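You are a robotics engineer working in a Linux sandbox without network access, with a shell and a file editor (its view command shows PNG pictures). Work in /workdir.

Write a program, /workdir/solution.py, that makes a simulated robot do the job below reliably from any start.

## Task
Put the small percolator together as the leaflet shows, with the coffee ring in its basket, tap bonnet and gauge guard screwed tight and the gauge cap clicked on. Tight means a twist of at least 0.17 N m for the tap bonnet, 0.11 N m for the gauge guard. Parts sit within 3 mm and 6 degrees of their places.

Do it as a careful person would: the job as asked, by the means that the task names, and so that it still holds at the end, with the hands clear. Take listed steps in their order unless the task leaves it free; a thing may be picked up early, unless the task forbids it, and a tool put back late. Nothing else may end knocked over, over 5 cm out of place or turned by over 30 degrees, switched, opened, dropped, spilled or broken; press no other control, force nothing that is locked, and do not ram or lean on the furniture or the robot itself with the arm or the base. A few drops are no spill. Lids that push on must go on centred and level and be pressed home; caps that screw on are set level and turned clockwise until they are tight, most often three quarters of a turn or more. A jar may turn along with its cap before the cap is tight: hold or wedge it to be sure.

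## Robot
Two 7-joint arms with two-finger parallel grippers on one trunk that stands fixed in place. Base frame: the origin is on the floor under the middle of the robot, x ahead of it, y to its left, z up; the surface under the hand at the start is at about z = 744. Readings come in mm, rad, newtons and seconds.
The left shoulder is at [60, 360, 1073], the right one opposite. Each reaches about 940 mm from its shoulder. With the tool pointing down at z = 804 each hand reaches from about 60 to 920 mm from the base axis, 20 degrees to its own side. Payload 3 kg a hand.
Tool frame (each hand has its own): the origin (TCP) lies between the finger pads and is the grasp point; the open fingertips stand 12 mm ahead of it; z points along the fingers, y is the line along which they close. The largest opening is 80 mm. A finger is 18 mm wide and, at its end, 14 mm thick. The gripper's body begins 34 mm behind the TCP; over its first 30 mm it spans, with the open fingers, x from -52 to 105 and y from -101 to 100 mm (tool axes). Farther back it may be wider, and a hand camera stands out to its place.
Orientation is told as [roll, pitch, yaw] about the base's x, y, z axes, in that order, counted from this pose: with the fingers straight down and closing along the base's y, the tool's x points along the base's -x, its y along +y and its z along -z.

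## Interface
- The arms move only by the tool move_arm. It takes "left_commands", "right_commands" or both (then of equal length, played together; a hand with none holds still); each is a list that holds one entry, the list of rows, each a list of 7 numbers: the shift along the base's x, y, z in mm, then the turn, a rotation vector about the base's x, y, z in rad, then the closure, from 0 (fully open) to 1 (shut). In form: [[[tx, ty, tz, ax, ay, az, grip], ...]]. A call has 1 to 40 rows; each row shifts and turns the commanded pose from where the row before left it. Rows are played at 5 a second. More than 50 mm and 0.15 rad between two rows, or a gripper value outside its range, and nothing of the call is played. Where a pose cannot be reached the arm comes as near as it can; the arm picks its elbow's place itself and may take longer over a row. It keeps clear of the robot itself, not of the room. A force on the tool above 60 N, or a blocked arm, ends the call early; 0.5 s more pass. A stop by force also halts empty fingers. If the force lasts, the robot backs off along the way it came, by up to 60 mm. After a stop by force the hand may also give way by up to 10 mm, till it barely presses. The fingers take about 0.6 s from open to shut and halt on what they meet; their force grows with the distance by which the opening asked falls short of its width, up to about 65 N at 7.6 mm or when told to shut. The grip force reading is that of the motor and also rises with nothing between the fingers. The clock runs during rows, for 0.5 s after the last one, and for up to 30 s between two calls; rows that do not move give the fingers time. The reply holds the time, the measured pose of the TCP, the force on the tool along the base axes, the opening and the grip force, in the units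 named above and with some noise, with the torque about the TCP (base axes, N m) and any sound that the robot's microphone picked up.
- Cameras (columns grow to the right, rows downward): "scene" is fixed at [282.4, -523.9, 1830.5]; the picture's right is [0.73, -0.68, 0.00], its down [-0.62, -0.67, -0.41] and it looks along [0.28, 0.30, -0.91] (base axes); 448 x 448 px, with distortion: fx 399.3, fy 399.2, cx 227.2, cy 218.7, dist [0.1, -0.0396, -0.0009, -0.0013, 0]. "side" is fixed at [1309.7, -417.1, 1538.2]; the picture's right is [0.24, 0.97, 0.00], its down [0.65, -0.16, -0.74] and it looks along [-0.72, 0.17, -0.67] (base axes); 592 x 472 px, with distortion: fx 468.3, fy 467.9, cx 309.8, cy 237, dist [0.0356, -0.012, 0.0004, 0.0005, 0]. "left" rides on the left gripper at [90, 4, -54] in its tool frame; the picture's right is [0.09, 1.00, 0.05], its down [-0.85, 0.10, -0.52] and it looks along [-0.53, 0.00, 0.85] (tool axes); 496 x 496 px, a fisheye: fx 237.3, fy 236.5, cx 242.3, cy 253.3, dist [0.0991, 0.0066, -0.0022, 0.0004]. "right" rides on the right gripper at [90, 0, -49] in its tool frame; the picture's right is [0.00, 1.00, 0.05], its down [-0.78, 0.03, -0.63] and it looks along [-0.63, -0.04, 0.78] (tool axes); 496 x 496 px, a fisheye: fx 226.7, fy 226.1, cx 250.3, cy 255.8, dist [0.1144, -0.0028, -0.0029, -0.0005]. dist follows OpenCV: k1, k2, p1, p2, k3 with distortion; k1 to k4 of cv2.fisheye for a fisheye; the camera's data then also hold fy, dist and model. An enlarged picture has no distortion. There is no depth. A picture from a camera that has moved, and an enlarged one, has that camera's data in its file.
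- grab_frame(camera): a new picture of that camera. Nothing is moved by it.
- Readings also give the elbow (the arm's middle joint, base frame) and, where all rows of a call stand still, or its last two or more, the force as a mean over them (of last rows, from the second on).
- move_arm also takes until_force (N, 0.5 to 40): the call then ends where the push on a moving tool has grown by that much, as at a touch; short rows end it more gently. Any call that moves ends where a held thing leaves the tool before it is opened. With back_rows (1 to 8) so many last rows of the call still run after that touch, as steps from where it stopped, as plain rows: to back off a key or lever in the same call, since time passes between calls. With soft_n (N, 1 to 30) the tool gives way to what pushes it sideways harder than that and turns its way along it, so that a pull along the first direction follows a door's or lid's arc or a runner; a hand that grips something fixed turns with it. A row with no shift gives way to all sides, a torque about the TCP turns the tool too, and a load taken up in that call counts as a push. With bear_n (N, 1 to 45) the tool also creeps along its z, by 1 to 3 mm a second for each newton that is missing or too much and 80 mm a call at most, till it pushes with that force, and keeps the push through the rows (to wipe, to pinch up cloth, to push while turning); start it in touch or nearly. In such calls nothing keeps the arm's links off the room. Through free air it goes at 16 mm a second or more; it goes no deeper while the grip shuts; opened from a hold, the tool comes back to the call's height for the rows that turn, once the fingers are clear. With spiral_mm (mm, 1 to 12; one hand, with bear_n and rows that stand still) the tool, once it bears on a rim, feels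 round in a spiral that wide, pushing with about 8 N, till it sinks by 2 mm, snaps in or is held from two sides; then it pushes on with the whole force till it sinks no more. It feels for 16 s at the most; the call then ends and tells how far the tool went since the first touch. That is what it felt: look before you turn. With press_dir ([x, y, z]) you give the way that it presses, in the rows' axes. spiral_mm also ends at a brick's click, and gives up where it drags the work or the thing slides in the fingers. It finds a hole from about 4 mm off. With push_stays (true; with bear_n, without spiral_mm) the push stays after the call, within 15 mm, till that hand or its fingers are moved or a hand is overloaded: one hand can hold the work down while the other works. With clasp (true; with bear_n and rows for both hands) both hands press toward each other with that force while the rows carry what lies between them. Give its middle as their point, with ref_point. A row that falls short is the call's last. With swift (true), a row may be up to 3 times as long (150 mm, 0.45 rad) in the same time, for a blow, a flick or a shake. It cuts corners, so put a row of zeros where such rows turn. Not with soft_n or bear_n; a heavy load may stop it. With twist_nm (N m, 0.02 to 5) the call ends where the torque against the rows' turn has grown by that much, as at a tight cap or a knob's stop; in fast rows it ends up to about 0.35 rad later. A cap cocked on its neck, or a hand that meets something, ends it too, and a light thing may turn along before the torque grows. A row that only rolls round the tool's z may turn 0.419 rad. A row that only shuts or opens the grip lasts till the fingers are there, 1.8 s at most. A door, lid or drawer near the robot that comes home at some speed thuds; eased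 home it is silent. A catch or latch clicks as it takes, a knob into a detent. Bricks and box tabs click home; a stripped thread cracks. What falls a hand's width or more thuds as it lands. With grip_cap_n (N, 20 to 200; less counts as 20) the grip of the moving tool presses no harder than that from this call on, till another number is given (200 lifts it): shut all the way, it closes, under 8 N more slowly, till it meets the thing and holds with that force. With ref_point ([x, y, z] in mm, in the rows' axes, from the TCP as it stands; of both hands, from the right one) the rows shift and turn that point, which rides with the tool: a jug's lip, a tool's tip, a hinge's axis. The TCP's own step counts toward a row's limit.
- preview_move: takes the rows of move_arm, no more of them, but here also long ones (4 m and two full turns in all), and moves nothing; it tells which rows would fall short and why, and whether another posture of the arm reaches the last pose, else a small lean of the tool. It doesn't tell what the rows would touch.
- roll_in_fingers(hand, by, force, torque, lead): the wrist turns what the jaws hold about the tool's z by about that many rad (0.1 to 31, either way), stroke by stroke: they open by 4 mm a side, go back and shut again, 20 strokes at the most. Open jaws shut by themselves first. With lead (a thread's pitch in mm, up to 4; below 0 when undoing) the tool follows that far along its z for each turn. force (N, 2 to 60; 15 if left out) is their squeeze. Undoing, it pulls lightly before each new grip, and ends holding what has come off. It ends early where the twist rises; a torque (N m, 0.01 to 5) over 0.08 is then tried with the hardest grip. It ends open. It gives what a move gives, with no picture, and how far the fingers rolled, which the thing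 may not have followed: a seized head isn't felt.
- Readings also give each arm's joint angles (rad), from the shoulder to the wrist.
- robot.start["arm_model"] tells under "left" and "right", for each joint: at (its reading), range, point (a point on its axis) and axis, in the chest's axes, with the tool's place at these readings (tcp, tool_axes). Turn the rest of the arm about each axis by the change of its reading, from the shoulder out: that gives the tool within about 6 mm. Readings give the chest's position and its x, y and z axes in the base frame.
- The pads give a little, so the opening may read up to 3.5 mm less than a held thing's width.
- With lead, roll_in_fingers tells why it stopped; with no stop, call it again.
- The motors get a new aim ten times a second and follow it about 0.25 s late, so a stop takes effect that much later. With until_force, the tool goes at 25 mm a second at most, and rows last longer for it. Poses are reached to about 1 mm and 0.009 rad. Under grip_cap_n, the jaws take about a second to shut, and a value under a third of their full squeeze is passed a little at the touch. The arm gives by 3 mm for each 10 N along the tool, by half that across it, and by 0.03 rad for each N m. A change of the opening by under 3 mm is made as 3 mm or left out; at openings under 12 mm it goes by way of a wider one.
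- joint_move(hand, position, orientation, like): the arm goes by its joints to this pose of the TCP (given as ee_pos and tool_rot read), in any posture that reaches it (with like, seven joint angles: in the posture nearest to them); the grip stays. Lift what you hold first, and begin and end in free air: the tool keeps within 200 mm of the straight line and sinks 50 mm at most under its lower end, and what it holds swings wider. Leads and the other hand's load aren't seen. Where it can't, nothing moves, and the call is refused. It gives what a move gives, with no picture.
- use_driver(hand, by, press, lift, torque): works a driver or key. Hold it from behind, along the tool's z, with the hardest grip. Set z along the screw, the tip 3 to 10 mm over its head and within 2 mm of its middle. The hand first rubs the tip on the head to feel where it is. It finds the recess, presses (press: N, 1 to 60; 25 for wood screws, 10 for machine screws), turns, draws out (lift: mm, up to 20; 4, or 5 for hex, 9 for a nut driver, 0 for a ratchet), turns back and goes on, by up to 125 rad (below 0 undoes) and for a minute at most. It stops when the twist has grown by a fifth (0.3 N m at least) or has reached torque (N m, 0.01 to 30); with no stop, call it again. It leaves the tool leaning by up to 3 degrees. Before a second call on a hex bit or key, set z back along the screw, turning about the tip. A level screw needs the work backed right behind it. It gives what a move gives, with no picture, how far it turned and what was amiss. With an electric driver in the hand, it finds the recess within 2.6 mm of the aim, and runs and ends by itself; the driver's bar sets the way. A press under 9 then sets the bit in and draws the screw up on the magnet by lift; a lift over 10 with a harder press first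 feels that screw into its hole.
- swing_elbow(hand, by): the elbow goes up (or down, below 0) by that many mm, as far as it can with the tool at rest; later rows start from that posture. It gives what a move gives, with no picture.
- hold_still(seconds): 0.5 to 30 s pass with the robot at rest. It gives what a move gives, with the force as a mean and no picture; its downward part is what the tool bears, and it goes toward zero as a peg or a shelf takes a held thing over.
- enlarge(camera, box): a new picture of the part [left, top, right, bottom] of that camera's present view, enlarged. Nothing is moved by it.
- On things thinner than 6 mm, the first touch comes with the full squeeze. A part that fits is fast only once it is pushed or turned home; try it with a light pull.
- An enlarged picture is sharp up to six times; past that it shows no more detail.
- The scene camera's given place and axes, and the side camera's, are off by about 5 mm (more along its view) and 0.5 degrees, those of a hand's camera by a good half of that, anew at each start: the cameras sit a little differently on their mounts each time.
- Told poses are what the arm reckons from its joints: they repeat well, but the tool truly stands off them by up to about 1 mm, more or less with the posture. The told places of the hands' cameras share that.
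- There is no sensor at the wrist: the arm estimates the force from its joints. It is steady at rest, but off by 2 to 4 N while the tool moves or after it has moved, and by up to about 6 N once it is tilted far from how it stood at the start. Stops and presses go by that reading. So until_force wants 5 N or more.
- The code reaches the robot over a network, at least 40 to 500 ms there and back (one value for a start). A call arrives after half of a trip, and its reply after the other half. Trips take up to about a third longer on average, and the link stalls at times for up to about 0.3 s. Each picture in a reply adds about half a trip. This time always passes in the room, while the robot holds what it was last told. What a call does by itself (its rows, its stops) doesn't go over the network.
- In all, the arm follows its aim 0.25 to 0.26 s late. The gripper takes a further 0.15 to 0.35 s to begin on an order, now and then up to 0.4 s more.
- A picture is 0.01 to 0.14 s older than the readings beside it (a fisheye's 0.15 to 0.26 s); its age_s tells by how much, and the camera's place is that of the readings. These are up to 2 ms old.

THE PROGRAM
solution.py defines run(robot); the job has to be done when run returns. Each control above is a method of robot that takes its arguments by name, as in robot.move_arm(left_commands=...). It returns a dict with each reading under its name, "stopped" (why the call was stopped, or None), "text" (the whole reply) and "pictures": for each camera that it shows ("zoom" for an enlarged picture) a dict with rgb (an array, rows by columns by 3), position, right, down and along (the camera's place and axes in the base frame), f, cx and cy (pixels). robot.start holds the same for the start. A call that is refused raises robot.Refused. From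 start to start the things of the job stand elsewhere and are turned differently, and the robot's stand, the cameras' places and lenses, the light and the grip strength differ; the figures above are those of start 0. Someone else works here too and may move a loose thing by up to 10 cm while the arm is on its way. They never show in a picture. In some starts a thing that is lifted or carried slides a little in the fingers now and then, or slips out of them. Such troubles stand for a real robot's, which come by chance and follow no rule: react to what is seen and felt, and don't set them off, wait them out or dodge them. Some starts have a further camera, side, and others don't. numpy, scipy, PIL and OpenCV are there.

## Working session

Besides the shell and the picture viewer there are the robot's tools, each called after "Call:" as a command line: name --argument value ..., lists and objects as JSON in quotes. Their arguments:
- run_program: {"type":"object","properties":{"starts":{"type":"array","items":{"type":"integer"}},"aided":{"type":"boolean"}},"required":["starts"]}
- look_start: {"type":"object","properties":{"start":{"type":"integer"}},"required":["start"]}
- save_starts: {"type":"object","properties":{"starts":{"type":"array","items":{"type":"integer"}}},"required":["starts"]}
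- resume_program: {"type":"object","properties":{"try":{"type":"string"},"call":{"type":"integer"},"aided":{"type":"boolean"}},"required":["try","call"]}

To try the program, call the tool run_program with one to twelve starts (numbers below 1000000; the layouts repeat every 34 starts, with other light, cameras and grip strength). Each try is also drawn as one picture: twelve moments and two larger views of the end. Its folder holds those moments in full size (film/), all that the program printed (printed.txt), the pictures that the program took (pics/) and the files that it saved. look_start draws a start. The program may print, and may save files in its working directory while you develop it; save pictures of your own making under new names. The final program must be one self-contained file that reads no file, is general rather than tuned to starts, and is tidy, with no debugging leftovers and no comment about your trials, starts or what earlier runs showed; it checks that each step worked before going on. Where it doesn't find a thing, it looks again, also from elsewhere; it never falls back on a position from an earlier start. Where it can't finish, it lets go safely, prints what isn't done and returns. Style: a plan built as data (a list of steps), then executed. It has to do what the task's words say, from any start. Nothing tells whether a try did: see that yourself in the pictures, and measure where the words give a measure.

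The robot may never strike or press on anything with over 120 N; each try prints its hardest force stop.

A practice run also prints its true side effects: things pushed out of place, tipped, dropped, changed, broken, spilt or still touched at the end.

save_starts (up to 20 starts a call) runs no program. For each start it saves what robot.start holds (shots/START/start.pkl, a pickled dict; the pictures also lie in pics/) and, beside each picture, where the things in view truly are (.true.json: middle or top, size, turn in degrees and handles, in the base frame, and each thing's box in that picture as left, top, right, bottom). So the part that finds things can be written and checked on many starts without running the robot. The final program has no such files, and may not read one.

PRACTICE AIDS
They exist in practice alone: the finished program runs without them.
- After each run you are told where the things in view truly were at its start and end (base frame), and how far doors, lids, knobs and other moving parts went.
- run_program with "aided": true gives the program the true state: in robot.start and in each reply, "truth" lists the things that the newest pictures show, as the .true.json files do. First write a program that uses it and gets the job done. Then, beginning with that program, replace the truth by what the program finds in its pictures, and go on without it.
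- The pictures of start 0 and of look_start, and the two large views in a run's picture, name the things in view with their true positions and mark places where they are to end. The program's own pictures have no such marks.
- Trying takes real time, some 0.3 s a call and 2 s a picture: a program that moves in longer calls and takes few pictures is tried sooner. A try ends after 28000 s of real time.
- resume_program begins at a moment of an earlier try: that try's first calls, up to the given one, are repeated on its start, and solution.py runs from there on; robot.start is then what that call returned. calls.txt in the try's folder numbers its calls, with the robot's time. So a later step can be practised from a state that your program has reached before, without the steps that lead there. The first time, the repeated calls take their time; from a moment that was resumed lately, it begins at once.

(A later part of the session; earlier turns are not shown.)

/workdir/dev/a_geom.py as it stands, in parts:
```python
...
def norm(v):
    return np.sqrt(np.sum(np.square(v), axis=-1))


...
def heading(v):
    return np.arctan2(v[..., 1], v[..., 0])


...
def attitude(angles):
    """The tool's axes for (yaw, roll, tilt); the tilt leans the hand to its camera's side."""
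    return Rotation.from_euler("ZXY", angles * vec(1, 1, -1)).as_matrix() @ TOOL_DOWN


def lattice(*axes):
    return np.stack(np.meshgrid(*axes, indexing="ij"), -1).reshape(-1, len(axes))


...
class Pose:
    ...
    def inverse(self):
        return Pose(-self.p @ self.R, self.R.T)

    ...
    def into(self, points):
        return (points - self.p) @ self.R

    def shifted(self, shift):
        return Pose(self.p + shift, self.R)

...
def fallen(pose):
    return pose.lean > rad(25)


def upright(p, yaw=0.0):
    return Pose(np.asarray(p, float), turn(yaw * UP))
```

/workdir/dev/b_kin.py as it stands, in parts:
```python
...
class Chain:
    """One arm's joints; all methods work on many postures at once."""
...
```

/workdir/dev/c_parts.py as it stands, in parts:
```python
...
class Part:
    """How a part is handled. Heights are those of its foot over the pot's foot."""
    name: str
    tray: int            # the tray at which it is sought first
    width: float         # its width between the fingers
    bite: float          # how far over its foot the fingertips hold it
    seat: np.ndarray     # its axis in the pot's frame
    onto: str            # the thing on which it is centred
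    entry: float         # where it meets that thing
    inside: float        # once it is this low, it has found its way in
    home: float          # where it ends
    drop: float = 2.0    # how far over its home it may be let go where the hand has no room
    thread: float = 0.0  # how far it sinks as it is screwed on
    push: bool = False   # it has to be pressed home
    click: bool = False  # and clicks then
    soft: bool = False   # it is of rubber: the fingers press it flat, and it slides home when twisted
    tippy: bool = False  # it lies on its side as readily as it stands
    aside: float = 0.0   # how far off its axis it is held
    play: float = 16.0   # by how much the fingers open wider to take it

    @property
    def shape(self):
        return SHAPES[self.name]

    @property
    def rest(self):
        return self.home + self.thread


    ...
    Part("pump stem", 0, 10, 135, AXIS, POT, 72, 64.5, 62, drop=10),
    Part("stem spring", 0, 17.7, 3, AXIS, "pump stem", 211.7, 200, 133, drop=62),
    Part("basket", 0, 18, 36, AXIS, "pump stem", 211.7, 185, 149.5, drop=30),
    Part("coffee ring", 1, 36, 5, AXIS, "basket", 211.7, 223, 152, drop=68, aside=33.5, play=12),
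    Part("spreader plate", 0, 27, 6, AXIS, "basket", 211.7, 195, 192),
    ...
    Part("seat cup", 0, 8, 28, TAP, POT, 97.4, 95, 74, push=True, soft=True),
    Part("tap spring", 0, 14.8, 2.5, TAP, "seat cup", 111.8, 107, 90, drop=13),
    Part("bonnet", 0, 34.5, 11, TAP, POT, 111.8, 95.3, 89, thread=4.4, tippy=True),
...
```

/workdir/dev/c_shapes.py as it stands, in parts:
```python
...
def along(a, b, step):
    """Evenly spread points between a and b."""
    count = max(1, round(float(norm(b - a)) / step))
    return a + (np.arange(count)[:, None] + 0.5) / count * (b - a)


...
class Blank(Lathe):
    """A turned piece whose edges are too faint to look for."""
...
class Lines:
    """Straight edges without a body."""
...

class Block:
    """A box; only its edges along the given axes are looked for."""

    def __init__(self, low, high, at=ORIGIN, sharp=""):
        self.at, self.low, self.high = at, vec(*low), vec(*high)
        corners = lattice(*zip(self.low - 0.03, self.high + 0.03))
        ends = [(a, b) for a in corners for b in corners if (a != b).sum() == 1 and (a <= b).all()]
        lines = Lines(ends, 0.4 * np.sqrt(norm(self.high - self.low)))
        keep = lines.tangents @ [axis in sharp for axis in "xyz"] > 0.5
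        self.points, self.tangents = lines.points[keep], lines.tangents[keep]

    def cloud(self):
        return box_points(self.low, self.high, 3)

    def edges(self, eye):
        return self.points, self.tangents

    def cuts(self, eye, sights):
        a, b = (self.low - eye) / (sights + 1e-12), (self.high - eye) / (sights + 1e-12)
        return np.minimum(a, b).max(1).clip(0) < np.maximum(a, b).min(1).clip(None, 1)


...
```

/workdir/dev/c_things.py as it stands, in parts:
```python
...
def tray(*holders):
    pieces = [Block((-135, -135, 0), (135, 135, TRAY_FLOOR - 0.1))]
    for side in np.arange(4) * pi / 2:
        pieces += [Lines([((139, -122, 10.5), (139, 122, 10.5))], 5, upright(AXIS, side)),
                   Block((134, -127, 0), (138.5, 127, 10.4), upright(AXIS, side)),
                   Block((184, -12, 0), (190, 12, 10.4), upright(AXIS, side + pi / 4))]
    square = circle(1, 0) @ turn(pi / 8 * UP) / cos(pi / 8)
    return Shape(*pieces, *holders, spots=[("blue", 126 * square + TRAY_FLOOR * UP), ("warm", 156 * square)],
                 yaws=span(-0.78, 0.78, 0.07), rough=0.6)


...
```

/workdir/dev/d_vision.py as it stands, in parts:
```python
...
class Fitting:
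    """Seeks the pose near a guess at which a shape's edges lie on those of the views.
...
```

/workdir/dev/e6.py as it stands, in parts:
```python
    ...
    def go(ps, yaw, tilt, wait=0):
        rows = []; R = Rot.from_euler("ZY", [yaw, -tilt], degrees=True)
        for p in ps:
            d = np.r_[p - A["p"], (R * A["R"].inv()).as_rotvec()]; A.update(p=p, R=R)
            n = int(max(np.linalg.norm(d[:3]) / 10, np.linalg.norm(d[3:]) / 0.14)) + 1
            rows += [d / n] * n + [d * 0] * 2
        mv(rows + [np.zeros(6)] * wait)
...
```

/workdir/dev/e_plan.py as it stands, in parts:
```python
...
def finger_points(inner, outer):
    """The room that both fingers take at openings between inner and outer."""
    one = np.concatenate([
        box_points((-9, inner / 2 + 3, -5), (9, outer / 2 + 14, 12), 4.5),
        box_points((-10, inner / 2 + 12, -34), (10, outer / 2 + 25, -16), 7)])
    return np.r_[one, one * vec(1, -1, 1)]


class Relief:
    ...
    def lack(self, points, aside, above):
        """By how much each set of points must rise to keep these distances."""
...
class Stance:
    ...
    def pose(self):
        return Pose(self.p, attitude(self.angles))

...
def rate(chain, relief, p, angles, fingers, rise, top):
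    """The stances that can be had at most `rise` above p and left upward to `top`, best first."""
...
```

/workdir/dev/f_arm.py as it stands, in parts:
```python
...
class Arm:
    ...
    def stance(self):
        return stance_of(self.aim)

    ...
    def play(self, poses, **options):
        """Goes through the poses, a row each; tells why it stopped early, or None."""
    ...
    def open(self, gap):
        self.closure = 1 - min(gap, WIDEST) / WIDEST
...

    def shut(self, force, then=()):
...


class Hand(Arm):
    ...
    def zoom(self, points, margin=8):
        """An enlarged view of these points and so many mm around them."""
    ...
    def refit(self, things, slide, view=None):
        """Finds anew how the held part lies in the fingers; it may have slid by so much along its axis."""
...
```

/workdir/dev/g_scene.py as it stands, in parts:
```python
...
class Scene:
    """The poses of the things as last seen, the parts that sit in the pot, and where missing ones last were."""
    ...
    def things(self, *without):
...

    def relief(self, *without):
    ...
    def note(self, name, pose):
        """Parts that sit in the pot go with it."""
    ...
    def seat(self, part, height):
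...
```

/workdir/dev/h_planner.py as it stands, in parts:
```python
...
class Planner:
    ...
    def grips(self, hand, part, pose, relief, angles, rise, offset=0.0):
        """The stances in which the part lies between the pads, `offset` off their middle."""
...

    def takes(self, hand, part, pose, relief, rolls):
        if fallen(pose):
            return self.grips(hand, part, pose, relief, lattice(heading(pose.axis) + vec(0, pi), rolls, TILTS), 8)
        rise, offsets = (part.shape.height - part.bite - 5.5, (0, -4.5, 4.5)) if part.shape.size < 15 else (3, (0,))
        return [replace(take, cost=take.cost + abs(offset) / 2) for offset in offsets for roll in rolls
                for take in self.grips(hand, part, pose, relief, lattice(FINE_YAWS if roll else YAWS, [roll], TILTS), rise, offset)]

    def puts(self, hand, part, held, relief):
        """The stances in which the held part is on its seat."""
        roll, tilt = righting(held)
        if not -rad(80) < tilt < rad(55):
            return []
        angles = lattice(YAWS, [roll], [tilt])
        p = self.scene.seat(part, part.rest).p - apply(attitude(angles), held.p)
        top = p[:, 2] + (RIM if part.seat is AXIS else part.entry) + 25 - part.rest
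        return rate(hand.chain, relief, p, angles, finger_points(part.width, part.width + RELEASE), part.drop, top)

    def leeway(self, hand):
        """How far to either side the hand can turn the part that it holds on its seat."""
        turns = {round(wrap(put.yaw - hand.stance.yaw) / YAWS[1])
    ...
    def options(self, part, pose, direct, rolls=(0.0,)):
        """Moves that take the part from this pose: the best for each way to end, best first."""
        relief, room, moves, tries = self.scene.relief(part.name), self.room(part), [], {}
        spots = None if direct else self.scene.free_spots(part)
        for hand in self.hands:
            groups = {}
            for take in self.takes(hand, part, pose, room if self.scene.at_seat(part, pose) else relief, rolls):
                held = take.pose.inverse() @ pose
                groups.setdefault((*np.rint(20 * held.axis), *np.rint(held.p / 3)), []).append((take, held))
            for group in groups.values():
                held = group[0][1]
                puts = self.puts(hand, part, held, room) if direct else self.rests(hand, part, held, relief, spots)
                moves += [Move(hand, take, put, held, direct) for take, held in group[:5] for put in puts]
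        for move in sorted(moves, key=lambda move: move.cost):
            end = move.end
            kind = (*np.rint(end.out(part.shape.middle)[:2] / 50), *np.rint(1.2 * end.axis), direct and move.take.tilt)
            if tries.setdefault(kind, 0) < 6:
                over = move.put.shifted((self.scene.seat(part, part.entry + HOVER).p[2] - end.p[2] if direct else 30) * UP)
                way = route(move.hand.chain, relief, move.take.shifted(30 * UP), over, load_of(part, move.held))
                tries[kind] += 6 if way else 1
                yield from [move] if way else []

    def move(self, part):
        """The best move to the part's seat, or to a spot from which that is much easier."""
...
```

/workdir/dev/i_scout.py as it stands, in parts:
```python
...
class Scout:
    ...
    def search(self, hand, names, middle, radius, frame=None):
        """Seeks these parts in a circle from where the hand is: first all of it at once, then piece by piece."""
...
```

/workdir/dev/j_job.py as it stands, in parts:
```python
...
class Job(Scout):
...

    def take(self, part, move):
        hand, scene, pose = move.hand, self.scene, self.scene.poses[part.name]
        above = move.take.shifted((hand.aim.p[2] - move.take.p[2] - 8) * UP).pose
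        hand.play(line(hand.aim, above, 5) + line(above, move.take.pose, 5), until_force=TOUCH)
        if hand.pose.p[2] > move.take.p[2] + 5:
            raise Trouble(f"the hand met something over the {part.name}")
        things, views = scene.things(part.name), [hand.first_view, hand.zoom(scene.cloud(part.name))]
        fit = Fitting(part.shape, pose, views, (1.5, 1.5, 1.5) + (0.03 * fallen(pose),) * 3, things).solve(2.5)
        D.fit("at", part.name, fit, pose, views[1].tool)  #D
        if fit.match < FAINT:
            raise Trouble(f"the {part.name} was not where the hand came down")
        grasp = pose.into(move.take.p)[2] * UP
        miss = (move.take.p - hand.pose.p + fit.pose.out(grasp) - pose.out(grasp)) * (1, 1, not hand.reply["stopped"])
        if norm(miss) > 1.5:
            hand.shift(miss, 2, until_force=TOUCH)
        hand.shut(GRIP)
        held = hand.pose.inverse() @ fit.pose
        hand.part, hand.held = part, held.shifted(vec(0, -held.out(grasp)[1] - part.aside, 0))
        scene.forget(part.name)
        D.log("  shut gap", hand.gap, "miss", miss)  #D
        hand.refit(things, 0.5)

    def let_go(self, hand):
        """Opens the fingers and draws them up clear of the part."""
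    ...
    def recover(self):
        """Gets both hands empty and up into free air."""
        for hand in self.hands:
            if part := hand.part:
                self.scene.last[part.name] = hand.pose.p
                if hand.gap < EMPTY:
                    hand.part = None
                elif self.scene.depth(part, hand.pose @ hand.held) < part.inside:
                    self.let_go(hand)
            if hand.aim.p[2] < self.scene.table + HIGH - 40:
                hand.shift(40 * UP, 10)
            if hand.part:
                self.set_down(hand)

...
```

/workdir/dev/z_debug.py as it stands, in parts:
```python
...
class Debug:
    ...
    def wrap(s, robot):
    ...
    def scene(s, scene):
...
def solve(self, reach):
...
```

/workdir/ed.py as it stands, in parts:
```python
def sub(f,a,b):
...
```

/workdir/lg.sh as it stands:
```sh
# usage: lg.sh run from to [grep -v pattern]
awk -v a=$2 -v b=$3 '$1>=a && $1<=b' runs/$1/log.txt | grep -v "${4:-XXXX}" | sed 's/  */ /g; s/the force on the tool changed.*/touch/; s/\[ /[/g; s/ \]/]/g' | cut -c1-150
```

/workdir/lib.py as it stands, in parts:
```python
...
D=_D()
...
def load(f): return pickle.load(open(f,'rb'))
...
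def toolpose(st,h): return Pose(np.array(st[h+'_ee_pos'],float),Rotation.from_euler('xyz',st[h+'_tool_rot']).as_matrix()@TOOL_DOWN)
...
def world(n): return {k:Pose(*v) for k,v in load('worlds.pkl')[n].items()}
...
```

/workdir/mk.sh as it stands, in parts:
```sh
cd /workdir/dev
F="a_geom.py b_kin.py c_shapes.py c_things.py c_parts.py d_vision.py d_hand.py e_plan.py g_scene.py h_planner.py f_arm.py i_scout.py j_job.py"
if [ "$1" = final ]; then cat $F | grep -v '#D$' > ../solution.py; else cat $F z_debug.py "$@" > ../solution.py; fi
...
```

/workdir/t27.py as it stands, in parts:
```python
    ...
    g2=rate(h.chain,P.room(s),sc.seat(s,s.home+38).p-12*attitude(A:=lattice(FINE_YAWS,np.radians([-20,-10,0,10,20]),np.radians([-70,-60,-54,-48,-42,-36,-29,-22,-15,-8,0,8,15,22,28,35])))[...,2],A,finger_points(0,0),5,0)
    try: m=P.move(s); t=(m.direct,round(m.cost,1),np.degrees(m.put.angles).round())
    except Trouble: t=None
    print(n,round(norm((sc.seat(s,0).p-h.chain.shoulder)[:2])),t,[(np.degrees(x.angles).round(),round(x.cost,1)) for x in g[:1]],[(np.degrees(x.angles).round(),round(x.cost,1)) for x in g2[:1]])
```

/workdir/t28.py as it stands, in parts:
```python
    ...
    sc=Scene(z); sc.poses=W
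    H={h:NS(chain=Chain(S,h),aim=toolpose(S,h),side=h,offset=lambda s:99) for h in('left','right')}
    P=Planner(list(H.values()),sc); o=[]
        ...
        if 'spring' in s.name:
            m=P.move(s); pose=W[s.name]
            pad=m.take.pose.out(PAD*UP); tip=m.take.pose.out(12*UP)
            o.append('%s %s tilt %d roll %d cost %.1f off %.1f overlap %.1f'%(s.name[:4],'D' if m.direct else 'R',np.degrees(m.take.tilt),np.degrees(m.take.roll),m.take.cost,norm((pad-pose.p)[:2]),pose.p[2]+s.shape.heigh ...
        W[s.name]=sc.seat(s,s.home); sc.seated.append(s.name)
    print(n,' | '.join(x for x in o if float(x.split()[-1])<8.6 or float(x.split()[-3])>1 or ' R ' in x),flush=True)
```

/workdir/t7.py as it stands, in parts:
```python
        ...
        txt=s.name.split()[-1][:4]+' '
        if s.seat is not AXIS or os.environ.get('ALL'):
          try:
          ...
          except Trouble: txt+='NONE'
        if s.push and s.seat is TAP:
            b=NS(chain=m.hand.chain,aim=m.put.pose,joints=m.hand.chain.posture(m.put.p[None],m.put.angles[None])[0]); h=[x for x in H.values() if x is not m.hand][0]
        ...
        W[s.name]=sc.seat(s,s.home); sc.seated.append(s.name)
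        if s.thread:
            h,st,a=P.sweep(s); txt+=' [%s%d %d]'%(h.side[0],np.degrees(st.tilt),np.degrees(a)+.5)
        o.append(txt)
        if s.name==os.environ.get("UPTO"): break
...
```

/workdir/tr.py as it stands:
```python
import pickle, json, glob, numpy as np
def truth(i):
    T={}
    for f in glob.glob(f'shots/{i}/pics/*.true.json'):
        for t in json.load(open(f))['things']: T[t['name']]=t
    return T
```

```bash
cd /workdir && export OMP_NUM_THREADS=1 OPENBLAS_NUM_THREADS=1; cat ed.py; python3 - <<'E'
from ed import sub
sub('c_shapes','''class Block:''','''class Fence(Lines):
    """Lines that do not show, but that the hand has to keep clear of."""

    edges = Blank.edges


class Block:''')
sub('c_things','''        pieces += [Lines([((139, -122, 10.5), (139, 122, 10.5))], 5, upright(AXIS, side)),
                   Block((134, -127, 0), (138.5, 127, 10.4), upright(AXIS, side)),
                   Block((184, -12, 0), (190, 12, 10.4), upright(AXIS, side + pi / 4))]''','''        pieces += [Lines([((139, -122, 10), (139, 122, 10))], 5, upright(AXIS, side)),
                   Fence([((x, -140, 12.3), (x, 140, 12.3)) for x in (136.5, 138, 139.5)], 2, upright(AXIS, side)),
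                   Block((136, -127, 0), (138.5, 127, 9.9), upright(AXIS, side)),
                   Block((184, -12, 0), (190, 12, 9.9), upright(AXIS, side + pi / 4))]''')
sub('c_parts','''    play: float = 16.0 ''','''    flats: int = 0       # how many flats its wall has
    play: float = 16.0 ''')
sub('c_parts','''Part("coffee ring", 1, 36, 5, AXIS, "basket", 211.7, 223, 152, drop=68, aside=33.5, play=12)''','''Part("coffee ring", 1, 35, 10.5, AXIS, "basket", 211.7, 215, 152, drop=58, aside=31.7, flats=12, play=13)''')
sub('c_parts','''200, 133, drop=62)''','''200, 133, drop=62, play=11)''')
sub('c_parts','''107, 90, drop=13)''','''107, 90, drop=13, play=11)''')
sub('h_planner','''        rise, offsets = (part.shape.height - part.bite - 5.5, (0, -4.5, 4.5)) if part.shape.size < 15 else (3, (0,))
''','''        if part.flats:
            takes = self.grips(hand, part, pose, relief, lattice(YAWS, [0], TILTS[np.abs(TILTS) < 0.3]), 1)
            return [take for take in takes if sum(other.tilt == take.tilt and abs(other.yaw - take.yaw) < 0.3 for other in takes) == 3]
        rise, offsets = (part.shape.height - part.bite - 4.2, (0, -4, 4)) if part.shape.size < 15 else (3, (0,))
''')
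sub('h_planner','''    def puts(self, hand, part, held, relief):
        """The stances in which the held part is on its seat."""''','''    def puts(self, hand, part, held, relief, spare=0.0):
        """The stances in which the held part is on its seat, or so near over it that it can be let go."""''')
sub('h_planner','''        return rate(hand.chain, relief, p, angles, finger_points(part.width, part.width + RELEASE), part.drop, top)
''','''        puts = rate(hand.chain, relief, p, angles, finger_points(part.width, part.width + RELEASE), part.drop * (1 - spare), top)
        return [replace(put, cost=put.cost + 7 * self.blind(hand, part, held, put, relief)) for put in puts]

    def blind(self, hand, part, held, put, relief):
        """Whether the pot hides a seat beside it from the hand's camera."""
        mouth, sight = self.scene.seat(part, part.entry).p, put.pose.R @ (hand.bracket.p - held.p)
        return part.seat is not AXIS and relief.lack(along(mouth + 0.4 * sight, mouth + sight, 6), 14, 0) > 0
''')
sub('h_planner','''puts = self.puts(hand, part, held, room) if direct''','''puts = self.puts(hand, part, held, room, 0.07) if direct''')
sub('h_planner','''        for hand in self.hands:
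            bracket = attitude(angles) @ hand.bracket.p''','''        for hand in (hand for hand in self.hands if not hand.part):
            bracket = attitude(angles) @ hand.bracket.p''')
sub('j_job','''        hand.shut(GRIP)
        held = hand.pose.inverse() @ fit.pose
''','''        pose = self.square_up(hand, part, fit.pose) if part.flats else fit.pose
        hand.shut(GRIP)
        held = hand.pose.inverse() @ pose
''')
sub('j_job','''    def take(self, part, move):''','''    def square_up(self, hand, part, pose):
        """Turns the open hand round a ring till it faces one of its flats; tells where the ring lies then.

        Held at a corner, the ring jams on the inner finger. The corners do not show in a picture,
        but the outer finger pushes the ring farthest where it meets one."""
        within, yaws, reaches, seen = hand.aim.shifted(-pose.p), vec(-3, -1, 1, 3) * pi / 4 / part.flats, [], pose
        hand.open(part.width + RELEASE)
        for yaw in yaws:
            hand.play([upright(pose.p, yaw) @ within @ Pose(vec(0, push, 0)) for push in (0, 3, 4, 4, 0, -2, -3, -4, -4.7)])
            view = hand.zoom(pose.out(part.shape.cloud))
            seen = Fitting(part.shape, pose, [view], (3, 3, 0, 0, 0, 0), self.scene.things(part.name)).solve(4).pose
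            reaches.append(-view.tool.into(seen.p)[1])
            D.log("  probe", np.degrees(hand.stance.yaw), view.tool.into(seen.p), D.T.get("coffee filter ring", {}).get("yaw"))  #D
        hand.go(upright(seen.p, np.angle(-np.exp(1j * part.flats * yaws) @ reaches) / part.flats) @ within)
        D.log("  FACING", (D.T.get("coffee filter ring", {}).get("yaw", np.nan) - np.degrees(hand.stance.yaw)) % 30 - 15, abs(np.exp(1j * part.flats * yaws) @ reaches) / 2)  #D
        return seen

    def take(self, part, move):''')
E
sed -i 's/side=h,offset=lambda s:99)/side=h,offset=lambda s:99,bracket=Pose(vec(90,0,-50)),part=None)/' t7.py t28.py
python3 - <<'E'
s=open('/workdir/t7.py').read()
a=s.index("        if s.push and s.seat is TAP:"); b=s.index("        W[s.name]=sc.seat")
s=s[:a]+s[b:]
s=s.replace("if s.seat is not AXIS or os.environ.get('ALL'):","if any(k in s.name for k in os.environ.get('ONLY',' ,a,e,i').split(',')):").replace("        o.append(txt)","        o+=[txt] if len(txt)>5 else []").replace("if s.thread:","if s.thread and 'ONLY' not in os.environ:")
open('/workdir/t7.py','w').write(s)
E
(ONLY="coffee,gauge,tube,basket" python3 t7.py $(seq 0 16) > v/a.txt &  ONLY="coffee,gauge,tube,basket" python3 t7.py $(seq 17 33) > v/b.txt; wait); cat v/a.txt v/b.txt
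```

```text
def sub(f,a,b):
    f='/workdir/dev/'+f+'.py'
    s=open(f).read(); assert s.count(a)==1,(f,a,s.count(a)); open(f,'w').write(s.replace(a,b))
0 bask r8/1.9 ring r0/3.6/50 guar r0/0.0 tube r0/0.0 cap r0/0.0 3s
1 bask l8/2.1 ring r0/3.6/50 guar r0/0.0 tube r0/0.0 cap r0/0.2 3s
2 bask l0/1.0 ring l0/4.3/50 guar r15/1.4 tube r0/0.2 cap r-8/0.5 3s
3 bask r15/3.8 ring r0/3.6/50 guar r0/0.0 tube r0/0.0 cap r0/0.0 3s
4 bask l15/4.8 ring r0/3.6/50 guar r0/0.1 tube r0/0.0 cap r0/0.0 3s
5 bask l0/1.8 ring r0/3.6/50 guar r0/0.0 tube r0/0.0 cap r0/0.3 3s
6 bask l0/1.8 ring r-8/4.9/49 guar r0/0.0 tube r0/0.2 cap r-15/2.2 3s
7 bask r0/1.4 ring r0/3.9/50 guar r0/0.1 tube r0/0.0 cap r0/0.0 3s
8 bask l0/1.5 ring r0/3.7/50 guar r0/0.1 tube r0/0.0 cap r0/0.0 3s
9 bask r0/1.2 ring r0/3.6/50 guar r0/0.1 tube r0/0.0 cap r-8/0.5 3s
10 bask l-22/7.6/3 ring r0/3.6/50 guar r0/0.0 tube r0/0.0 cap r0/0.0 3s
11 bask r8/2.3 ring r0/3.6/50 guar r0/0.0 tube r0/0.0 cap r0/0.0 3s
12 bask l8/2.4 ring r0/3.6/50 guar r0/0.1 tube r0/0.0 cap r0/0.0 3s
13 bask l0/1.9 ring r0/3.6/50 guar r0/0.0 tube r0/0.1 cap r0/0.0 3s
14 bask l0/1.1 ring r0/4.0/50 guar r0/0.1 tube r0/0.0 cap r0/0.1 4s
15 bask l8/1.4 ring r8/4.5/49 guar r0/0.4 tube r0/0.0 cap r0/0.0 3s
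16 bask l0/1.6 ring r0/3.7/50 guar r0/0.0 tube r0/0.0 cap r-8/0.4 3s
17 bask r15/5.6 ring r0/3.6/50 guar r8/0.5 tube r0/0.1 cap r0/0.0 3s
18 bask l0/1.7 ring r0/3.6/50 guar r0/0.0 tube r0/0.0 cap r0/0.0 3s
19 bask r15/5.6/3 ring r0/3.6/50 guar r0/0.0 tube r0/0.0 cap r0/0.0 3s
20 bask l15/4.9 ring r0/3.6/50 guar r0/0.0 tube r0/0.0 cap r0/0.0 3s
21 bask l15/5.3 ring r0/3.6/50 guar r0/0.0 tube r0/0.0 cap r-8/1.0 3s
22 bask l0/0.7 RELAY r8/1.3 ring r0/3.6/50 guar r0/0.0 tube r0/0.0 cap r0/0.0 7s
23 bask r0/1.2 ring r0/3.6/50 guar r0/0.2 tube r8/0.5 cap r0/0.0 3s
24 bask l0/1.1 ring r0/4.0/50 guar r0/0.1 tube r0/0.1 cap r0/0.1 3s
25 bask r-22/6.2/3 ring r0/3.6/50 guar r0/0.1 tube r0/0.0 cap r0/0.0 3s
26 bask r-22/6.1/3 ring r0/3.6/50 guar r0/0.0 tube r0/0.0 cap r0/0.1 3s
27 bask r8/2.0 ring r0/3.6/50 guar r0/0.0 tube r0/0.0 cap r0/0.0 3s
28 bask l0/1.7 ring r0/3.6/50 guar r0/0.0 tube r0/0.0 cap r0/0.0 3s
29 bask r8/1.5 ring r0/3.6/50 guar r0/0.1 tube r0/0.0 cap r0/2.0 3s
30 bask r8/1.9 ring r0/3.6/50 guar r0/0.1 tube r0/0.1 cap r0/0.1 3s
31 bask r8/1.8 ring r0/3.6/50 guar r0/0.0 tube r0/0.0 cap r0/0.0 2s
32 bask l0/1.5 ring r0/3.8/50 guar r0/0.0 tube r0/0.0 cap r0/2.6 3s
33 bask l15/4.5 ring r0/3.6/50 guar r0/0.1 tube r0/0.1 cap r0/0.0 3s
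```

```bash
cd /workdir && export OMP_NUM_THREADS=1 OPENBLAS_NUM_THREADS=1; python3 - <<'E'
import glob,re,collections,numpy as np
S=collections.defaultdict(list)
for f in glob.glob('runs/02[03]*/log.txt')+glob.glob('runs/019*/log.txt')+glob.glob('runs/017*/log.txt'):
    step=''
    for l in open(f):
        if 'STEP' in l: step=l.split('STEP')[1].strip()
        m=re.search(r'\s(inspect|onto|pot|at|refine|held|centre) ([a-z ]+) m (\S+) s (\S+) d .*err \[(.*)\]',l)
        if m:
            k=(m[1],m[2] if m[1]!='pot' else step)
            S[k].append([float(m[3]),float(m[4]),*map(float,m[5].split())])
for k in sorted(S):
    if k[0] in('inspect','pot','refine','onto'):
        a=np.array(S[k]); a=a[a[:,1]>0]; print(*k,len(a),'m',np.percentile(a[:,0],[0,10,50]).round(2),'z %.1f %.1f'%(a[:,4].mean(),a[:,4].std()),'xy90 %.1f'%np.percentile(np.hypot(a[:,2],a[:,3]),90))
E
```

```text
inspect basket 7 m [0.55 0.56 0.62] z 0.5 0.4 xy90 0.8
inspect bonnet 16 m [0.6  0.6  0.68] z 0.1 1.0 xy90 2.2
inspect coffee ring 14 m [0.13 0.3  0.66] z -13.6 29.8 xy90 5.9
inspect gauge cap 4 m [0.89 0.89 0.9 ] z -0.4 0.1 xy90 1.0
inspect gauge guard 9 m [0.74 0.76 0.82] z 0.4 0.4 xy90 1.6
inspect lid 21 m [0.19 0.2  0.64] z 0.1 1.1 xy90 7.8
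inspect pump stem 8 m [0.49 0.51 0.54] z -0.4 0.7 xy90 1.2
inspect seat cup 12 m [0.35 0.42 0.55] z -0.1 1.1 xy90 1.9
inspect sight tube 4 m [0.7  0.71 0.76] z -0.4 0.1 xy90 1.1
inspect spreader plate 2 m [0.77 0.77 0.78] z -0.2 0.2 xy90 0.8
inspect stem spring 7 m [0.44 0.46 0.5 ] z -1.1 0.6 xy90 1.1
inspect tap spring 12 m [0.33 0.42 0.49] z 0.1 2.1 xy90 3.1
onto basket 10 m [0.63 0.66 0.7 ] z 0.5 0.6 xy90 0.8
onto gauge guard 7 m [0.68 0.71 0.75] z 0.9 0.4 xy90 1.6
onto pump stem 13 m [0.53 0.55 0.65] z -0.9 1.3 xy90 1.2
onto seat cup 34 m [0.43 0.45 0.64] z 0.8 1.1 xy90 3.4
pot fit basket 22 m [0.38 0.48 0.56] z -0.8 1.3 xy90 2.1
pot fit bonnet 66 m [0.32 0.35 0.56] z 1.4 1.6 xy90 6.3
pot fit coffee ring 33 m [0.36 0.47 0.6 ] z -0.2 0.8 xy90 2.2
pot fit gauge cap 10 m [0.36 0.4  0.5 ] z 0.2 0.8 xy90 2.2
pot fit gauge guard 15 m [0.48 0.54 0.63] z 0.7 1.0 xy90 2.5
pot fit lid 79 m [0.07 0.23 0.65] z 0.9 2.8 xy90 7.4
pot fit pump stem 24 m [0.43 0.51 0.59] z 0.3 0.7 xy90 2.3
pot fit seat cup 41 m [0.06 0.6  0.66] z 1.5 3.3 xy90 2.1
pot fit sight tube 12 m [0.47 0.48 0.62] z -0.1 0.5 xy90 2.1
pot fit spreader plate 6 m [0.48 0.52 0.59] z 0.4 0.7 xy90 2.3
pot fit stem spring 21 m [0.46 0.51 0.63] z 0.5 0.6 xy90 2.1
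pot fit tap spring 62 m [0.55 0.59 0.66] z 1.0 1.0 xy90 2.9
pot screw bonnet 0.17 30 m [0.18 0.53 0.62] z 1.7 1.6 xy90 4.8
pot screw gauge guard 0.11 11 m [0.29 0.47 0.55] z 0.3 0.8 xy90 3.6
refine basket 8 m [0.64 0.66 0.7 ] z 0.5 0.7 xy90 0.9
refine basket tray 194 m [0.67 0.77 0.87] z -0.8 1.6 xy90 3.7
refine bonnet 27 m [0.15 0.48 0.59] z -0.2 1.3 xy90 1.6
refine coffee ring 9 m [0.78 0.8  0.83] z -0.3 0.5 xy90 0.9
refine gauge cap 13 m [0.97 0.97 0.97] z -0.2 0.2 xy90 0.6
refine gauge guard 14 m [0.85 0.87 0.9 ] z 0.7 0.4 xy90 1.6
refine lid 23 m [0.67 0.68 0.76] z 1.4 1.3 xy90 2.2
refine lid tray 133 m [0.74 0.79 0.85] z -0.4 1.0 xy90 3.0
refine pump stem 8 m [0.6  0.62 0.65] z -1.0 0.3 xy90 1.4
refine seat cup 21 m [0.7  0.75 0.86] z -0.0 1.1 xy90 1.9
refine sight tube 4 m [0.86 0.87 0.89] z 0.2 0.3 xy90 0.9
refine spreader plate 3 m [0.78 0.78 0.79] z -0.5 0.2 xy90 1.0
refine stem spring 11 m [0.69 0.71 0.79] z -0.9 0.6 xy90 1.3
refine tap spring 21 m [0.74 0.77 0.83] z -1.0 1.2 xy90 2.6
```

```bash
cd /workdir && for d in runs/02[03]* runs/019* ; do grep "SCENE" $d/log.txt | tail -1 | python3 -c "
import sys,re
l=sys.stdin.read(); z=[(n.strip().split()[-1][:4],float(v.split()[2])) for n,v in re.findall(r'([a-z ]+) \[([^\]]*)\]',l) if 'leaf' not in n]
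import numpy as np
print(' '.join('%s %.1f'%k for k in z[:3]),'| median parts %.1f'%np.median([b for a,b in z[3:]]))"; done
```

```text
perc 0.6 tray 0.6 tray 0.1 | median parts 0.5
perc 1.0 tray 1.0 tray -0.1 | median parts 1.1
perc 1.2 tray 1.2 tray 0.3 | median parts 0.5
perc -0.0 tray -0.0 tray -0.7 | median parts -0.2
perc 0.3 tray 0.3 tray -0.4 | median parts 0.0
perc 0.4 tray 0.4 tray -0.7 | median parts 0.2
perc 0.7 tray 0.7 tray -1.0 | median parts 1.1
perc 1.0 tray 1.0 tray -0.0 | median parts 1.2
perc 0.6 tray 0.6 tray -2.1 | median parts 0.3
perc -0.3 tray -0.3 tray -0.6 | median parts -0.3
perc 1.3 tray 1.3 tray 0.3 | median parts 0.6
perc -0.6 tray -0.6 tray -1.4 | median parts -0.7
perc 0.6 tray 0.6 tray 0.1 | median parts 0.3
perc 1.1 tray 1.1 tray 0.5 | median parts 0.9
perc 1.8 tray 1.8 tray 0.6 | median parts 1.0
perc -0.0 tray -0.0 tray -0.8 | median parts -0.1
```

```bash
cd /workdir && export OMP_NUM_THREADS=1 OPENBLAS_NUM_THREADS=1; python3 - <<'E'
from ed import sub
sub('c_things','12.3), (x, 140, 12.3)','12), (x, 140, 12)')
sub('c_parts','1, 35, 10.5,','1, 35, 11,')
sub('c_parts','''    flats: int = 0 ''','''    slack: float = 2.8   # how far off its place it can lie when it is in
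    flats: int = 0 ''')
sub('c_parts','aside=31.7, flats=12,','aside=31.7, slack=7.5, flats=12,')
sub('g_scene','doubt, turns = (reach, reach, 0.8, 0, 0, swing)','doubt, turns = (reach, reach, 0.8 * (name not in TRAYS), 0, 0, swing)')
sub('g_scene','''            self.table, self.poses[POT] = fit.pose.p[2], fit.pose
''','''            self.table = fit.pose.p[2]
            self.note(POT, fit.pose)
''')
sub('h_planner','''        self.hands, self.scene = hands, scene
''','''        self.hands, self.scene, self.failed = hands, scene, []

    def wary(self, stance, cost=0.0):
        """The stance with this cost added, and more for each time that a like one has failed."""
        alike = sum(norm((stance.p - other.p)[:2]) < 90 and norm(wrap(stance.angles - other.angles)) < 0.45 for other in self.failed)
        return replace(stance, cost=stance.cost + cost + 3 * alike)
''')
sub('h_planner','''return [replace(take, cost=take.cost + abs(offset) / 2) for''','''return [self.wary(take, abs(offset) / 2) for''')
sub('h_planner','''return [replace(put, cost=put.cost + 7 * self.blind(hand, part, held, put, relief)) for''','''return [self.wary(put, 7 * self.blind(hand, part, held, put, relief)) for''')
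sub('j_job','''(1, 1, not hand.reply["stopped"])''','''(1, 1, 0)''')
sub('j_job','''        hand.refit(things, 0.5)
''','''        try:
            hand.refit(things, 0.5)
        except Trouble:
            self.let_go(hand)
            raise
''')
sub('j_job','''        floor -= 2.5 * (floor < base + part.rest + 0.5)
''','''        floor += np.interp(floor - base - part.rest, (0.4, 0.6, 8), (-2.5, 0, 1))
''')
E
python3 t28.py $(seq 0 33) 2>&1 | grep -v "^[0-9]* $"
```

```text
0 tap  D tilt 22 roll 0 cost 2.5 off 0.0 overlap 8.0
1 tap  D tilt 22 roll 0 cost 1.5 off 0.0 overlap 8.0
2 tap  D tilt 22 roll 0 cost 1.2 off 0.0 overlap 8.0
3 stem R tilt 8 roll 0 cost 2.8 off 0.0 overlap 11.6 | tap  D tilt 22 roll 0 cost 3.5 off 0.0 overlap 4.6
4 tap  R tilt 0 roll 0 cost 0.0 off 0.0 overlap 11.3
5 stem D tilt 8 roll 0 cost 3.6 off 0.0 overlap 5.3 | tap  D tilt 22 roll 0 cost 1.3 off 0.0 overlap 8.0
6 tap  D tilt 22 roll 0 cost 4.1 off 0.0 overlap 2.3
7 stem D tilt -22 roll 0 cost 7.5 off 0.0 overlap 1.9 | tap  D tilt 22 roll 0 cost 3.9 off 0.0 overlap 4.0
8 tap  D tilt 22 roll 0 cost 3.3 off 0.0 overlap 8.0
9 tap  D tilt 22 roll 0 cost 3.7 off 0.0 overlap 2.9
10 stem D tilt 0 roll 0 cost 3.9 off 0.0 overlap 6.6 | tap  D tilt 22 roll 0 cost 1.8 off 0.0 overlap 8.0
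11 stem R tilt 8 roll 0 cost 3.3 off 0.0 overlap 10.0 | tap  D tilt 22 roll 0 cost 1.5 off 0.0 overlap 8.0
12 tap  D tilt 28 roll 0 cost 5.2 off 0.0 overlap 0.4
13 tap  D tilt 22 roll 0 cost 1.6 off 0.0 overlap 8.0
14 stem D tilt 0 roll 0 cost 2.4 off 0.0 overlap 6.6 | tap  D tilt 28 roll 0 cost 3.6 off 0.0 overlap 4.8
15 tap  D tilt 22 roll 0 cost 1.5 off 0.0 overlap 8.0
16 tap  D tilt 22 roll 0 cost 3.1 off 0.0 overlap 8.0
17 tap  D tilt 22 roll 0 cost 4.3 off 0.0 overlap 1.2
18 tap  D tilt 22 roll 0 cost 1.2 off 0.0 overlap 8.0
19 stem D tilt 22 roll 0 cost 3.2 off 0.0 overlap 4.9 | tap  D tilt 22 roll 0 cost 1.5 off 0.0 overlap 8.0
20 tap  D tilt 22 roll 0 cost 1.3 off 0.0 overlap 8.0
21 tap  D tilt 22 roll 0 cost 3.1 off 0.0 overlap 4.0
22 stem R tilt 0 roll 0 cost 1.6 off 0.0 overlap 8.7 | tap  D tilt 22 roll 0 cost 1.5 off 0.0 overlap 8.0
23 stem D tilt 8 roll 0 cost 2.5 off 0.0 overlap 7.2 | tap  D tilt 22 roll 0 cost 2.1 off 0.0 overlap 8.0
24 tap  D tilt 22 roll 0 cost 1.2 off 0.0 overlap 8.0
25 stem R tilt -42 roll -14 cost 14.2 off 4.0 overlap 1.9 | tap  R tilt -14 roll 0 cost 0.6 off 0.0 overlap 9.0
26 tap  D tilt 22 roll 0 cost 1.3 off 0.0 overlap 8.0
27 tap  D tilt 22 roll 0 cost 1.7 off 0.0 overlap 8.0
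28 tap  D tilt 22 roll 0 cost 1.7 off 0.0 overlap 8.0
29 stem D tilt 22 roll 0 cost 5.3 off 0.0 overlap 3.2 | tap  D tilt 22 roll 0 cost 1.5 off 0.0 overlap 8.0
30 tap  D tilt 22 roll 0 cost 1.5 off 0.0 overlap 8.0
31 stem D tilt 0 roll 0 cost 3.1 off 0.0 overlap 6.6 | tap  D tilt 22 roll 0 cost 1.5 off 0.0 overlap 8.0
32 stem D tilt 0 roll 0 cost 1.7 off 0.0 overlap 8.3 | tap  D tilt 22 roll 0 cost 4.7 off 0.0 overlap 1.2
33 tap  D tilt 22 roll 0 cost 2.7 off 0.0 overlap 8.0
```

```bash
cd /workdir && export OMP_NUM_THREADS=1 OPENBLAS_NUM_THREADS=1; python3 - <<'E'
from ed import sub
s=open('dev/h_planner.py').read()
a=s.index("    def takes("); b=s.index("    def puts(")
s=s[:a]+'''    def takes(self, hand, part, pose, relief, rolls):
        """The stances in which the part can be taken. A ring needs room to turn, a spring enough of it between the pads."""
        if fallen(pose):
            return map(self.wary, self.grips(hand, part, pose, relief, lattice(heading(pose.axis) + vec(0, pi), rolls, TILTS), 8))
        if part.flats:
            takes = self.grips(hand, part, pose, relief, lattice(YAWS, [0], TILTS[np.abs(TILTS) < 0.3]), 1)
            return [self.wary(take) for take in takes
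                    if sum(other.tilt == take.tilt and abs(other.yaw - take.yaw) < 0.3 for other in takes) == 3]
        angles = lattice(FINE_YAWS if any(rolls) else YAWS, rolls, TILTS)
        if part.shape.size > 15:
            return map(self.wary, self.grips(hand, part, pose, relief, angles, 3))
        takes = []
        for offset in (0, -4, 4):
            for take in self.grips(hand, part, pose, relief, angles, 9, offset):
                hold = part.shape.height - pose.into(take.pose.out(PAD * UP))[2] + 8.5 / max(cos(take.tilt), abs(sin(take.tilt)))
                takes += [self.wary(take, abs(offset) / 2 + 0.3 * max(8 - hold, 0) ** 2)] * bool(hold > 4.3)
        return takes

'''+s[b:]
open('dev/h_planner.py','w').write(s)
s=open('t28.py').read()
s=s.replace("pose.p[2]+s.shape.height-tip[2]","pose.p[2]+s.shape.height-pad[2]+8.5/max(cos(m.take.tilt),abs(sin(m.take.tilt)))")
s=s.replace("            m=P.move(s); pose","            try: m=P.move(s)\n            except Trouble: print(n,s.name,'NONE'); continue\n            pose")
open('t28.py','w').write(s)
E
(python3 t28.py $(seq 0 16) >v/a.txt 2>&1 & python3 t28.py $(seq 17 33) > v/b.txt 2>&1; wait); cat v/a.txt v/b.txt | grep -v "^[0-9]* $"
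```

```text
3 stem R tilt 8 roll 0 cost 2.8 off 0.0 overlap 11.7
4 tap  R tilt 0 roll 0 cost 0.0 off 0.0 overlap 11.3
5 stem D tilt 0 roll 0 cost 4.9 off 0.0 overlap 6.6
6 tap  D tilt 28 roll 0 cost 5.6 off 4.0 overlap 6.9
7 stem R tilt -14 roll -7 cost 7.6 off 4.0 overlap 7.3 | tap  D tilt 22 roll 0 cost 4.1 off 4.0 overlap 9.3
9 tap  D tilt 22 roll 0 cost 3.7 off 4.0 overlap 8.2
10 stem D tilt -8 roll 0 cost 3.6 off 0.0 overlap 8.0
11 stem R tilt 8 roll 0 cost 3.2 off 0.0 overlap 10.1
14 stem D tilt 0 roll 0 cost 2.9 off 0.0 overlap 6.6 | tap  D tilt 28 roll 0 cost 3.7 off 0.0 overlap 6.9
17 tap  D tilt 28 roll 0 cost 4.7 off 0.0 overlap 6.2
19 stem D tilt 14 roll 0 cost 3.5 off 4.0 overlap 9.5
21 tap  D tilt 28 roll 0 cost 3.2 off 0.0 overlap 6.9
22 stem R tilt 0 roll 0 cost 1.5 off 0.0 overlap 8.7
23 stem D tilt 8 roll 0 cost 2.6 off 0.0 overlap 7.4
25 stem R tilt -42 roll -14 cost 14.3 off 4.0 overlap 7.2 | tap  R tilt -14 roll 0 cost 0.6 off 0.0 overlap 9.6
29 stem D tilt -29 roll 0 cost 6.2 off 4.0 overlap 10.8
31 stem D tilt 0 roll 0 cost 3.6 off 0.0 overlap 6.6
32 stem D tilt 0 roll 0 cost 1.6 off 0.0 overlap 8.3 | tap  R tilt 0 roll 0 cost 6.0 off 0.0 overlap 4.6
```

```bash
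cd /workdir && export OMP_NUM_THREADS=1 OPENBLAS_NUM_THREADS=1; python3 - <<'E'
from ed import sub
sub('h_planner','''        takes = []
        for offset''','''        takes, axis = [], pose.out(along(AXIS, part.shape.height * UP, 0.1))
        for offset''')
sub('h_planner','''                hold = part.shape.height - pose.into(take.pose.out(PAD * UP))[2] + 8.5 / max(cos(take.tilt), abs(sin(take.tilt)))
''','''                hold = part.shape.height * np.mean(np.abs(take.pose.into(axis) - PAD * UP).max(1) < 8.5)
''')
s=open('t28.py').read()
s=s.replace("pose.p[2]+s.shape.height-pad[2]+8.5/max(cos(m.take.tilt),abs(sin(m.take.tilt)))","s.shape.height*np.mean(np.abs(m.take.pose.into(pose.out(along(AXIS,s.shape.height*UP,.1)))-PAD*UP).max(1)<8.5)").replace("<8.6","<7.6")
open('t28.py','w').write(s)
E
(python3 t28.py $(seq 0 16) >v/a.txt 2>&1 & python3 t28.py $(seq 17 33) > v/b.txt 2>&1; wait); cat v/a.txt v/b.txt | grep -v "^[0-9]* $"
```

```text
3 stem R tilt 8 roll 0 cost 2.8 off 0.0 overlap 11.7
4 tap  R tilt 0 roll 0 cost 0.0 off 0.0 overlap 11.3
5 stem D tilt 0 roll 0 cost 4.9 off 0.0 overlap 6.6
6 tap  D tilt 28 roll 0 cost 7.1 off 0.0 overlap 4.8
7 stem R tilt -14 roll -7 cost 7.4 off 4.0 overlap 8.4 | tap  D tilt 22 roll 0 cost 4.2 off 4.0 overlap 7.7
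9 tap  D tilt 22 roll 0 cost 4.4 off 4.0 overlap 6.5
11 stem R tilt 8 roll 0 cost 3.2 off 0.0 overlap 10.1
14 stem D tilt 0 roll 0 cost 2.9 off 0.0 overlap 6.6 | tap  D tilt 28 roll 0 cost 3.8 off 0.0 overlap 6.9
17 tap  D tilt 28 roll 0 cost 4.8 off 0.0 overlap 6.2
19 stem D tilt 14 roll 0 cost 3.5 off 4.0 overlap 8.4
21 tap  D tilt 28 roll 0 cost 3.2 off 0.0 overlap 6.9
22 stem R tilt 0 roll 0 cost 1.5 off 0.0 overlap 8.7
23 stem D tilt 8 roll 0 cost 2.6 off 0.0 overlap 7.4
25 stem spring NONE
25 tap  R tilt -14 roll 0 cost 0.6 off 0.0 overlap 9.6
29 stem D tilt -29 roll 0 cost 6.2 off 4.0 overlap 8.6
31 stem D tilt 0 roll 0 cost 3.6 off 0.0 overlap 6.6
32 tap  R tilt 0 roll 0 cost 6.0 off 0.0 overlap 4.6
```

```bash
cd /workdir && export OMP_NUM_THREADS=1 OPENBLAS_NUM_THREADS=1; sh lg.sh 023_start59 49 75 "refine\|suspect\|examine\|travel"; python3 - <<'E'
from lib import *
for n in range(34):
    W=world(n)
    for k in PARTS:
        q=W[POT].into(W[k].p)
        if norm(q[:2])-SHAPES[k].radius<150: print(n,k,q.round()[:2],round(norm(q[:2])),end=' | ')
E
COLS=3 SIZE=400 CROP=120 python3 dbg.py 023_start59:$(grep " at stem spring\|refine stem spring" runs/023_start59/log.txt | head -2 | sed 's/.*#//' | tr '\n' ',')$(sh lg.sh 023_start59 49 60 | grep "refine basket tray" | head -1 | sed 's/.*#//')
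```

```text
 49 57 pot percolator m 0.62 s 0.95 d [-0. 0. -0.2] lean 0.0 err [-0.9 0.1 0.6] #34
 49 57 inspect pump stem m 0.57 s 0.70 d [-0.6 -0.3 -1.1] lean 0.1 err [-0.3 0.1 -0.5] #35
 49 57 off [0.6 -0.35 -1.1] 0.11
 49 57 TRUE [1.3 -0.46 62.] tilt 0 yaw -118.0 pot [770.15 -268.24 734.] -37.0
 49 57 STEP fit stem spring
 49 57 plan right RELAY [130. -14. -42.] [150. -14. -42.] 25.13
 55 84 plan right RELAY [130. -14. -42.] [75. -14. -42.] 23.91
 57 106 at stem spring m 0.86 s 1.00 d [0.1 0. 0.5] lean 0.0 err [-0.2 0.9 -0.5] #39
 59 109 shut gap 17.0 miss [0.41 0.11 1.73]
 60 109 held stem spring m 0.80 s 1.00 d [-1.2 -3. -0.] lean 0.3 err [-0. -0. -0.6] #40
 63 116 held stem spring m 0.80 s 1.00 d [0.2 -0.2 -0.4] lean 0.4 err [0.1 0.2 -1.5] #41
 65 117 held stem spring m 0.81 s 1.00 d [0.1 -0. -0.2] lean 0.3 err [-0.4 0.2 -1.2] #42
 66 121 > move_arm stopped in row 11 (right hand): touch
 68 123 plan right direct [0. 0. 0.] [0. 0. -0.] 7.88
17 gauge guard [-65. 145.] 159 | 
```

View /workdir/v/dbg.png

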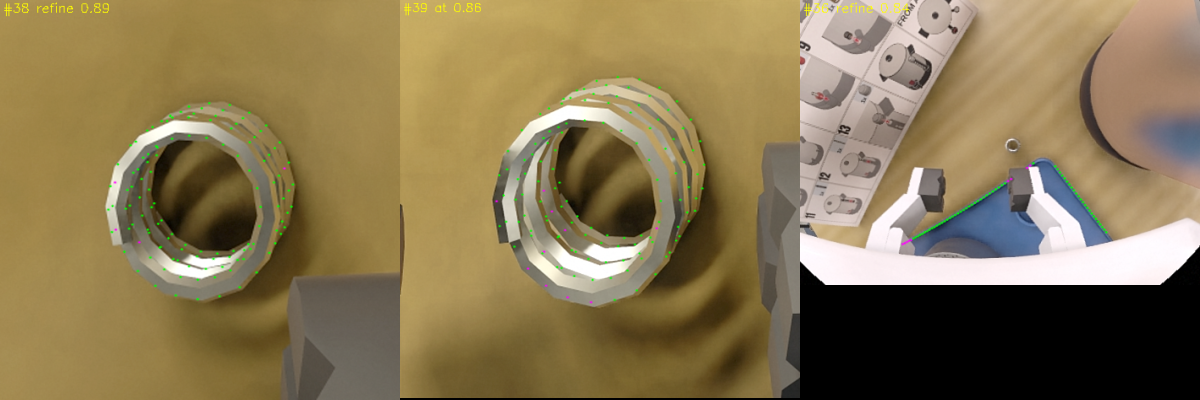

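```bash
cd /workdir && export OMP_NUM_THREADS=1 OPENBLAS_NUM_THREADS=1; cat > t33.py <<'E'
from lib import *
from types import SimpleNamespace as NS
n=int(sys.argv[1]); s=PARTS[sys.argv[2]]
S=load(f'shots/{n}/start.pkl'); W=world(n); z=W[POT].p[2]
sc=Scene(z); sc.poses=W
H={h:NS(chain=Chain(S,h),aim=toolpose(S,h),side=h,offset=lambda s:99,bracket=Pose(vec(90,0,-50)),part=None) for h in('left','right')}
P=Planner(list(H.values()),sc)
for p in PARTS.values():
    if p is s: break
    W[p.name]=sc.seat(p,p.home); sc.seated.append(p.name)
pose=W[s.name]; rel=sc.relief(s.name); axis=pose.out(along(AXIS,s.shape.height*UP,.1)); o=[]
print(pose.p,W[POT].p,W['leaflet'].p,np.degrees(heading(W['leaflet'].R[:,0])))
for h in H.values():
  for off in (0,-4,4):
    for t in P.grips(h,s,pose,rel,lattice(FINE_YAWS,np.radians(np.arange(-28,29,3.5)),np.radians(np.arange(-54,40,3))),9,off):
        hold=s.shape.height*np.mean(np.abs(t.pose.into(axis)-PAD*UP).max(1)<8.5); o.append((round(hold,1),h.side,off,*np.degrees(t.angles).round(),round(t.cost,1)))
o.sort(reverse=True); print(len(o))
for x in o[:14]: print(*x)
E
python3 t33.py 25 "stem spring"
```

```text
[ 869. -115.  734.] [ 770.15 -268.24  734.  ] [1014.    -30.77  734.07] 8.378486974584332
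12
6.3 right 0 125.0 -18.0 -42.0 14.0
5.7 right 0 125.0 -18.0 -45.0 14.3
5.3 right 4 130.0 -10.0 -42.0 11.3
4.0 right 4 130.0 -10.0 -45.0 11.6
3.8 right 4 130.0 -14.0 -42.0 12.1
3.8 right 4 125.0 -14.0 -39.0 11.1
3.1 right 4 130.0 -14.0 -45.0 13.2
3.0 right -4 125.0 -18.0 -42.0 14.1
2.5 right 4 125.0 -18.0 -42.0 13.9
1.5 right 4 130.0 -18.0 -45.0 14.7
1.5 right 4 125.0 -18.0 -45.0 14.2
1.5 right -4 125.0 -18.0 -45.0 15.4
```

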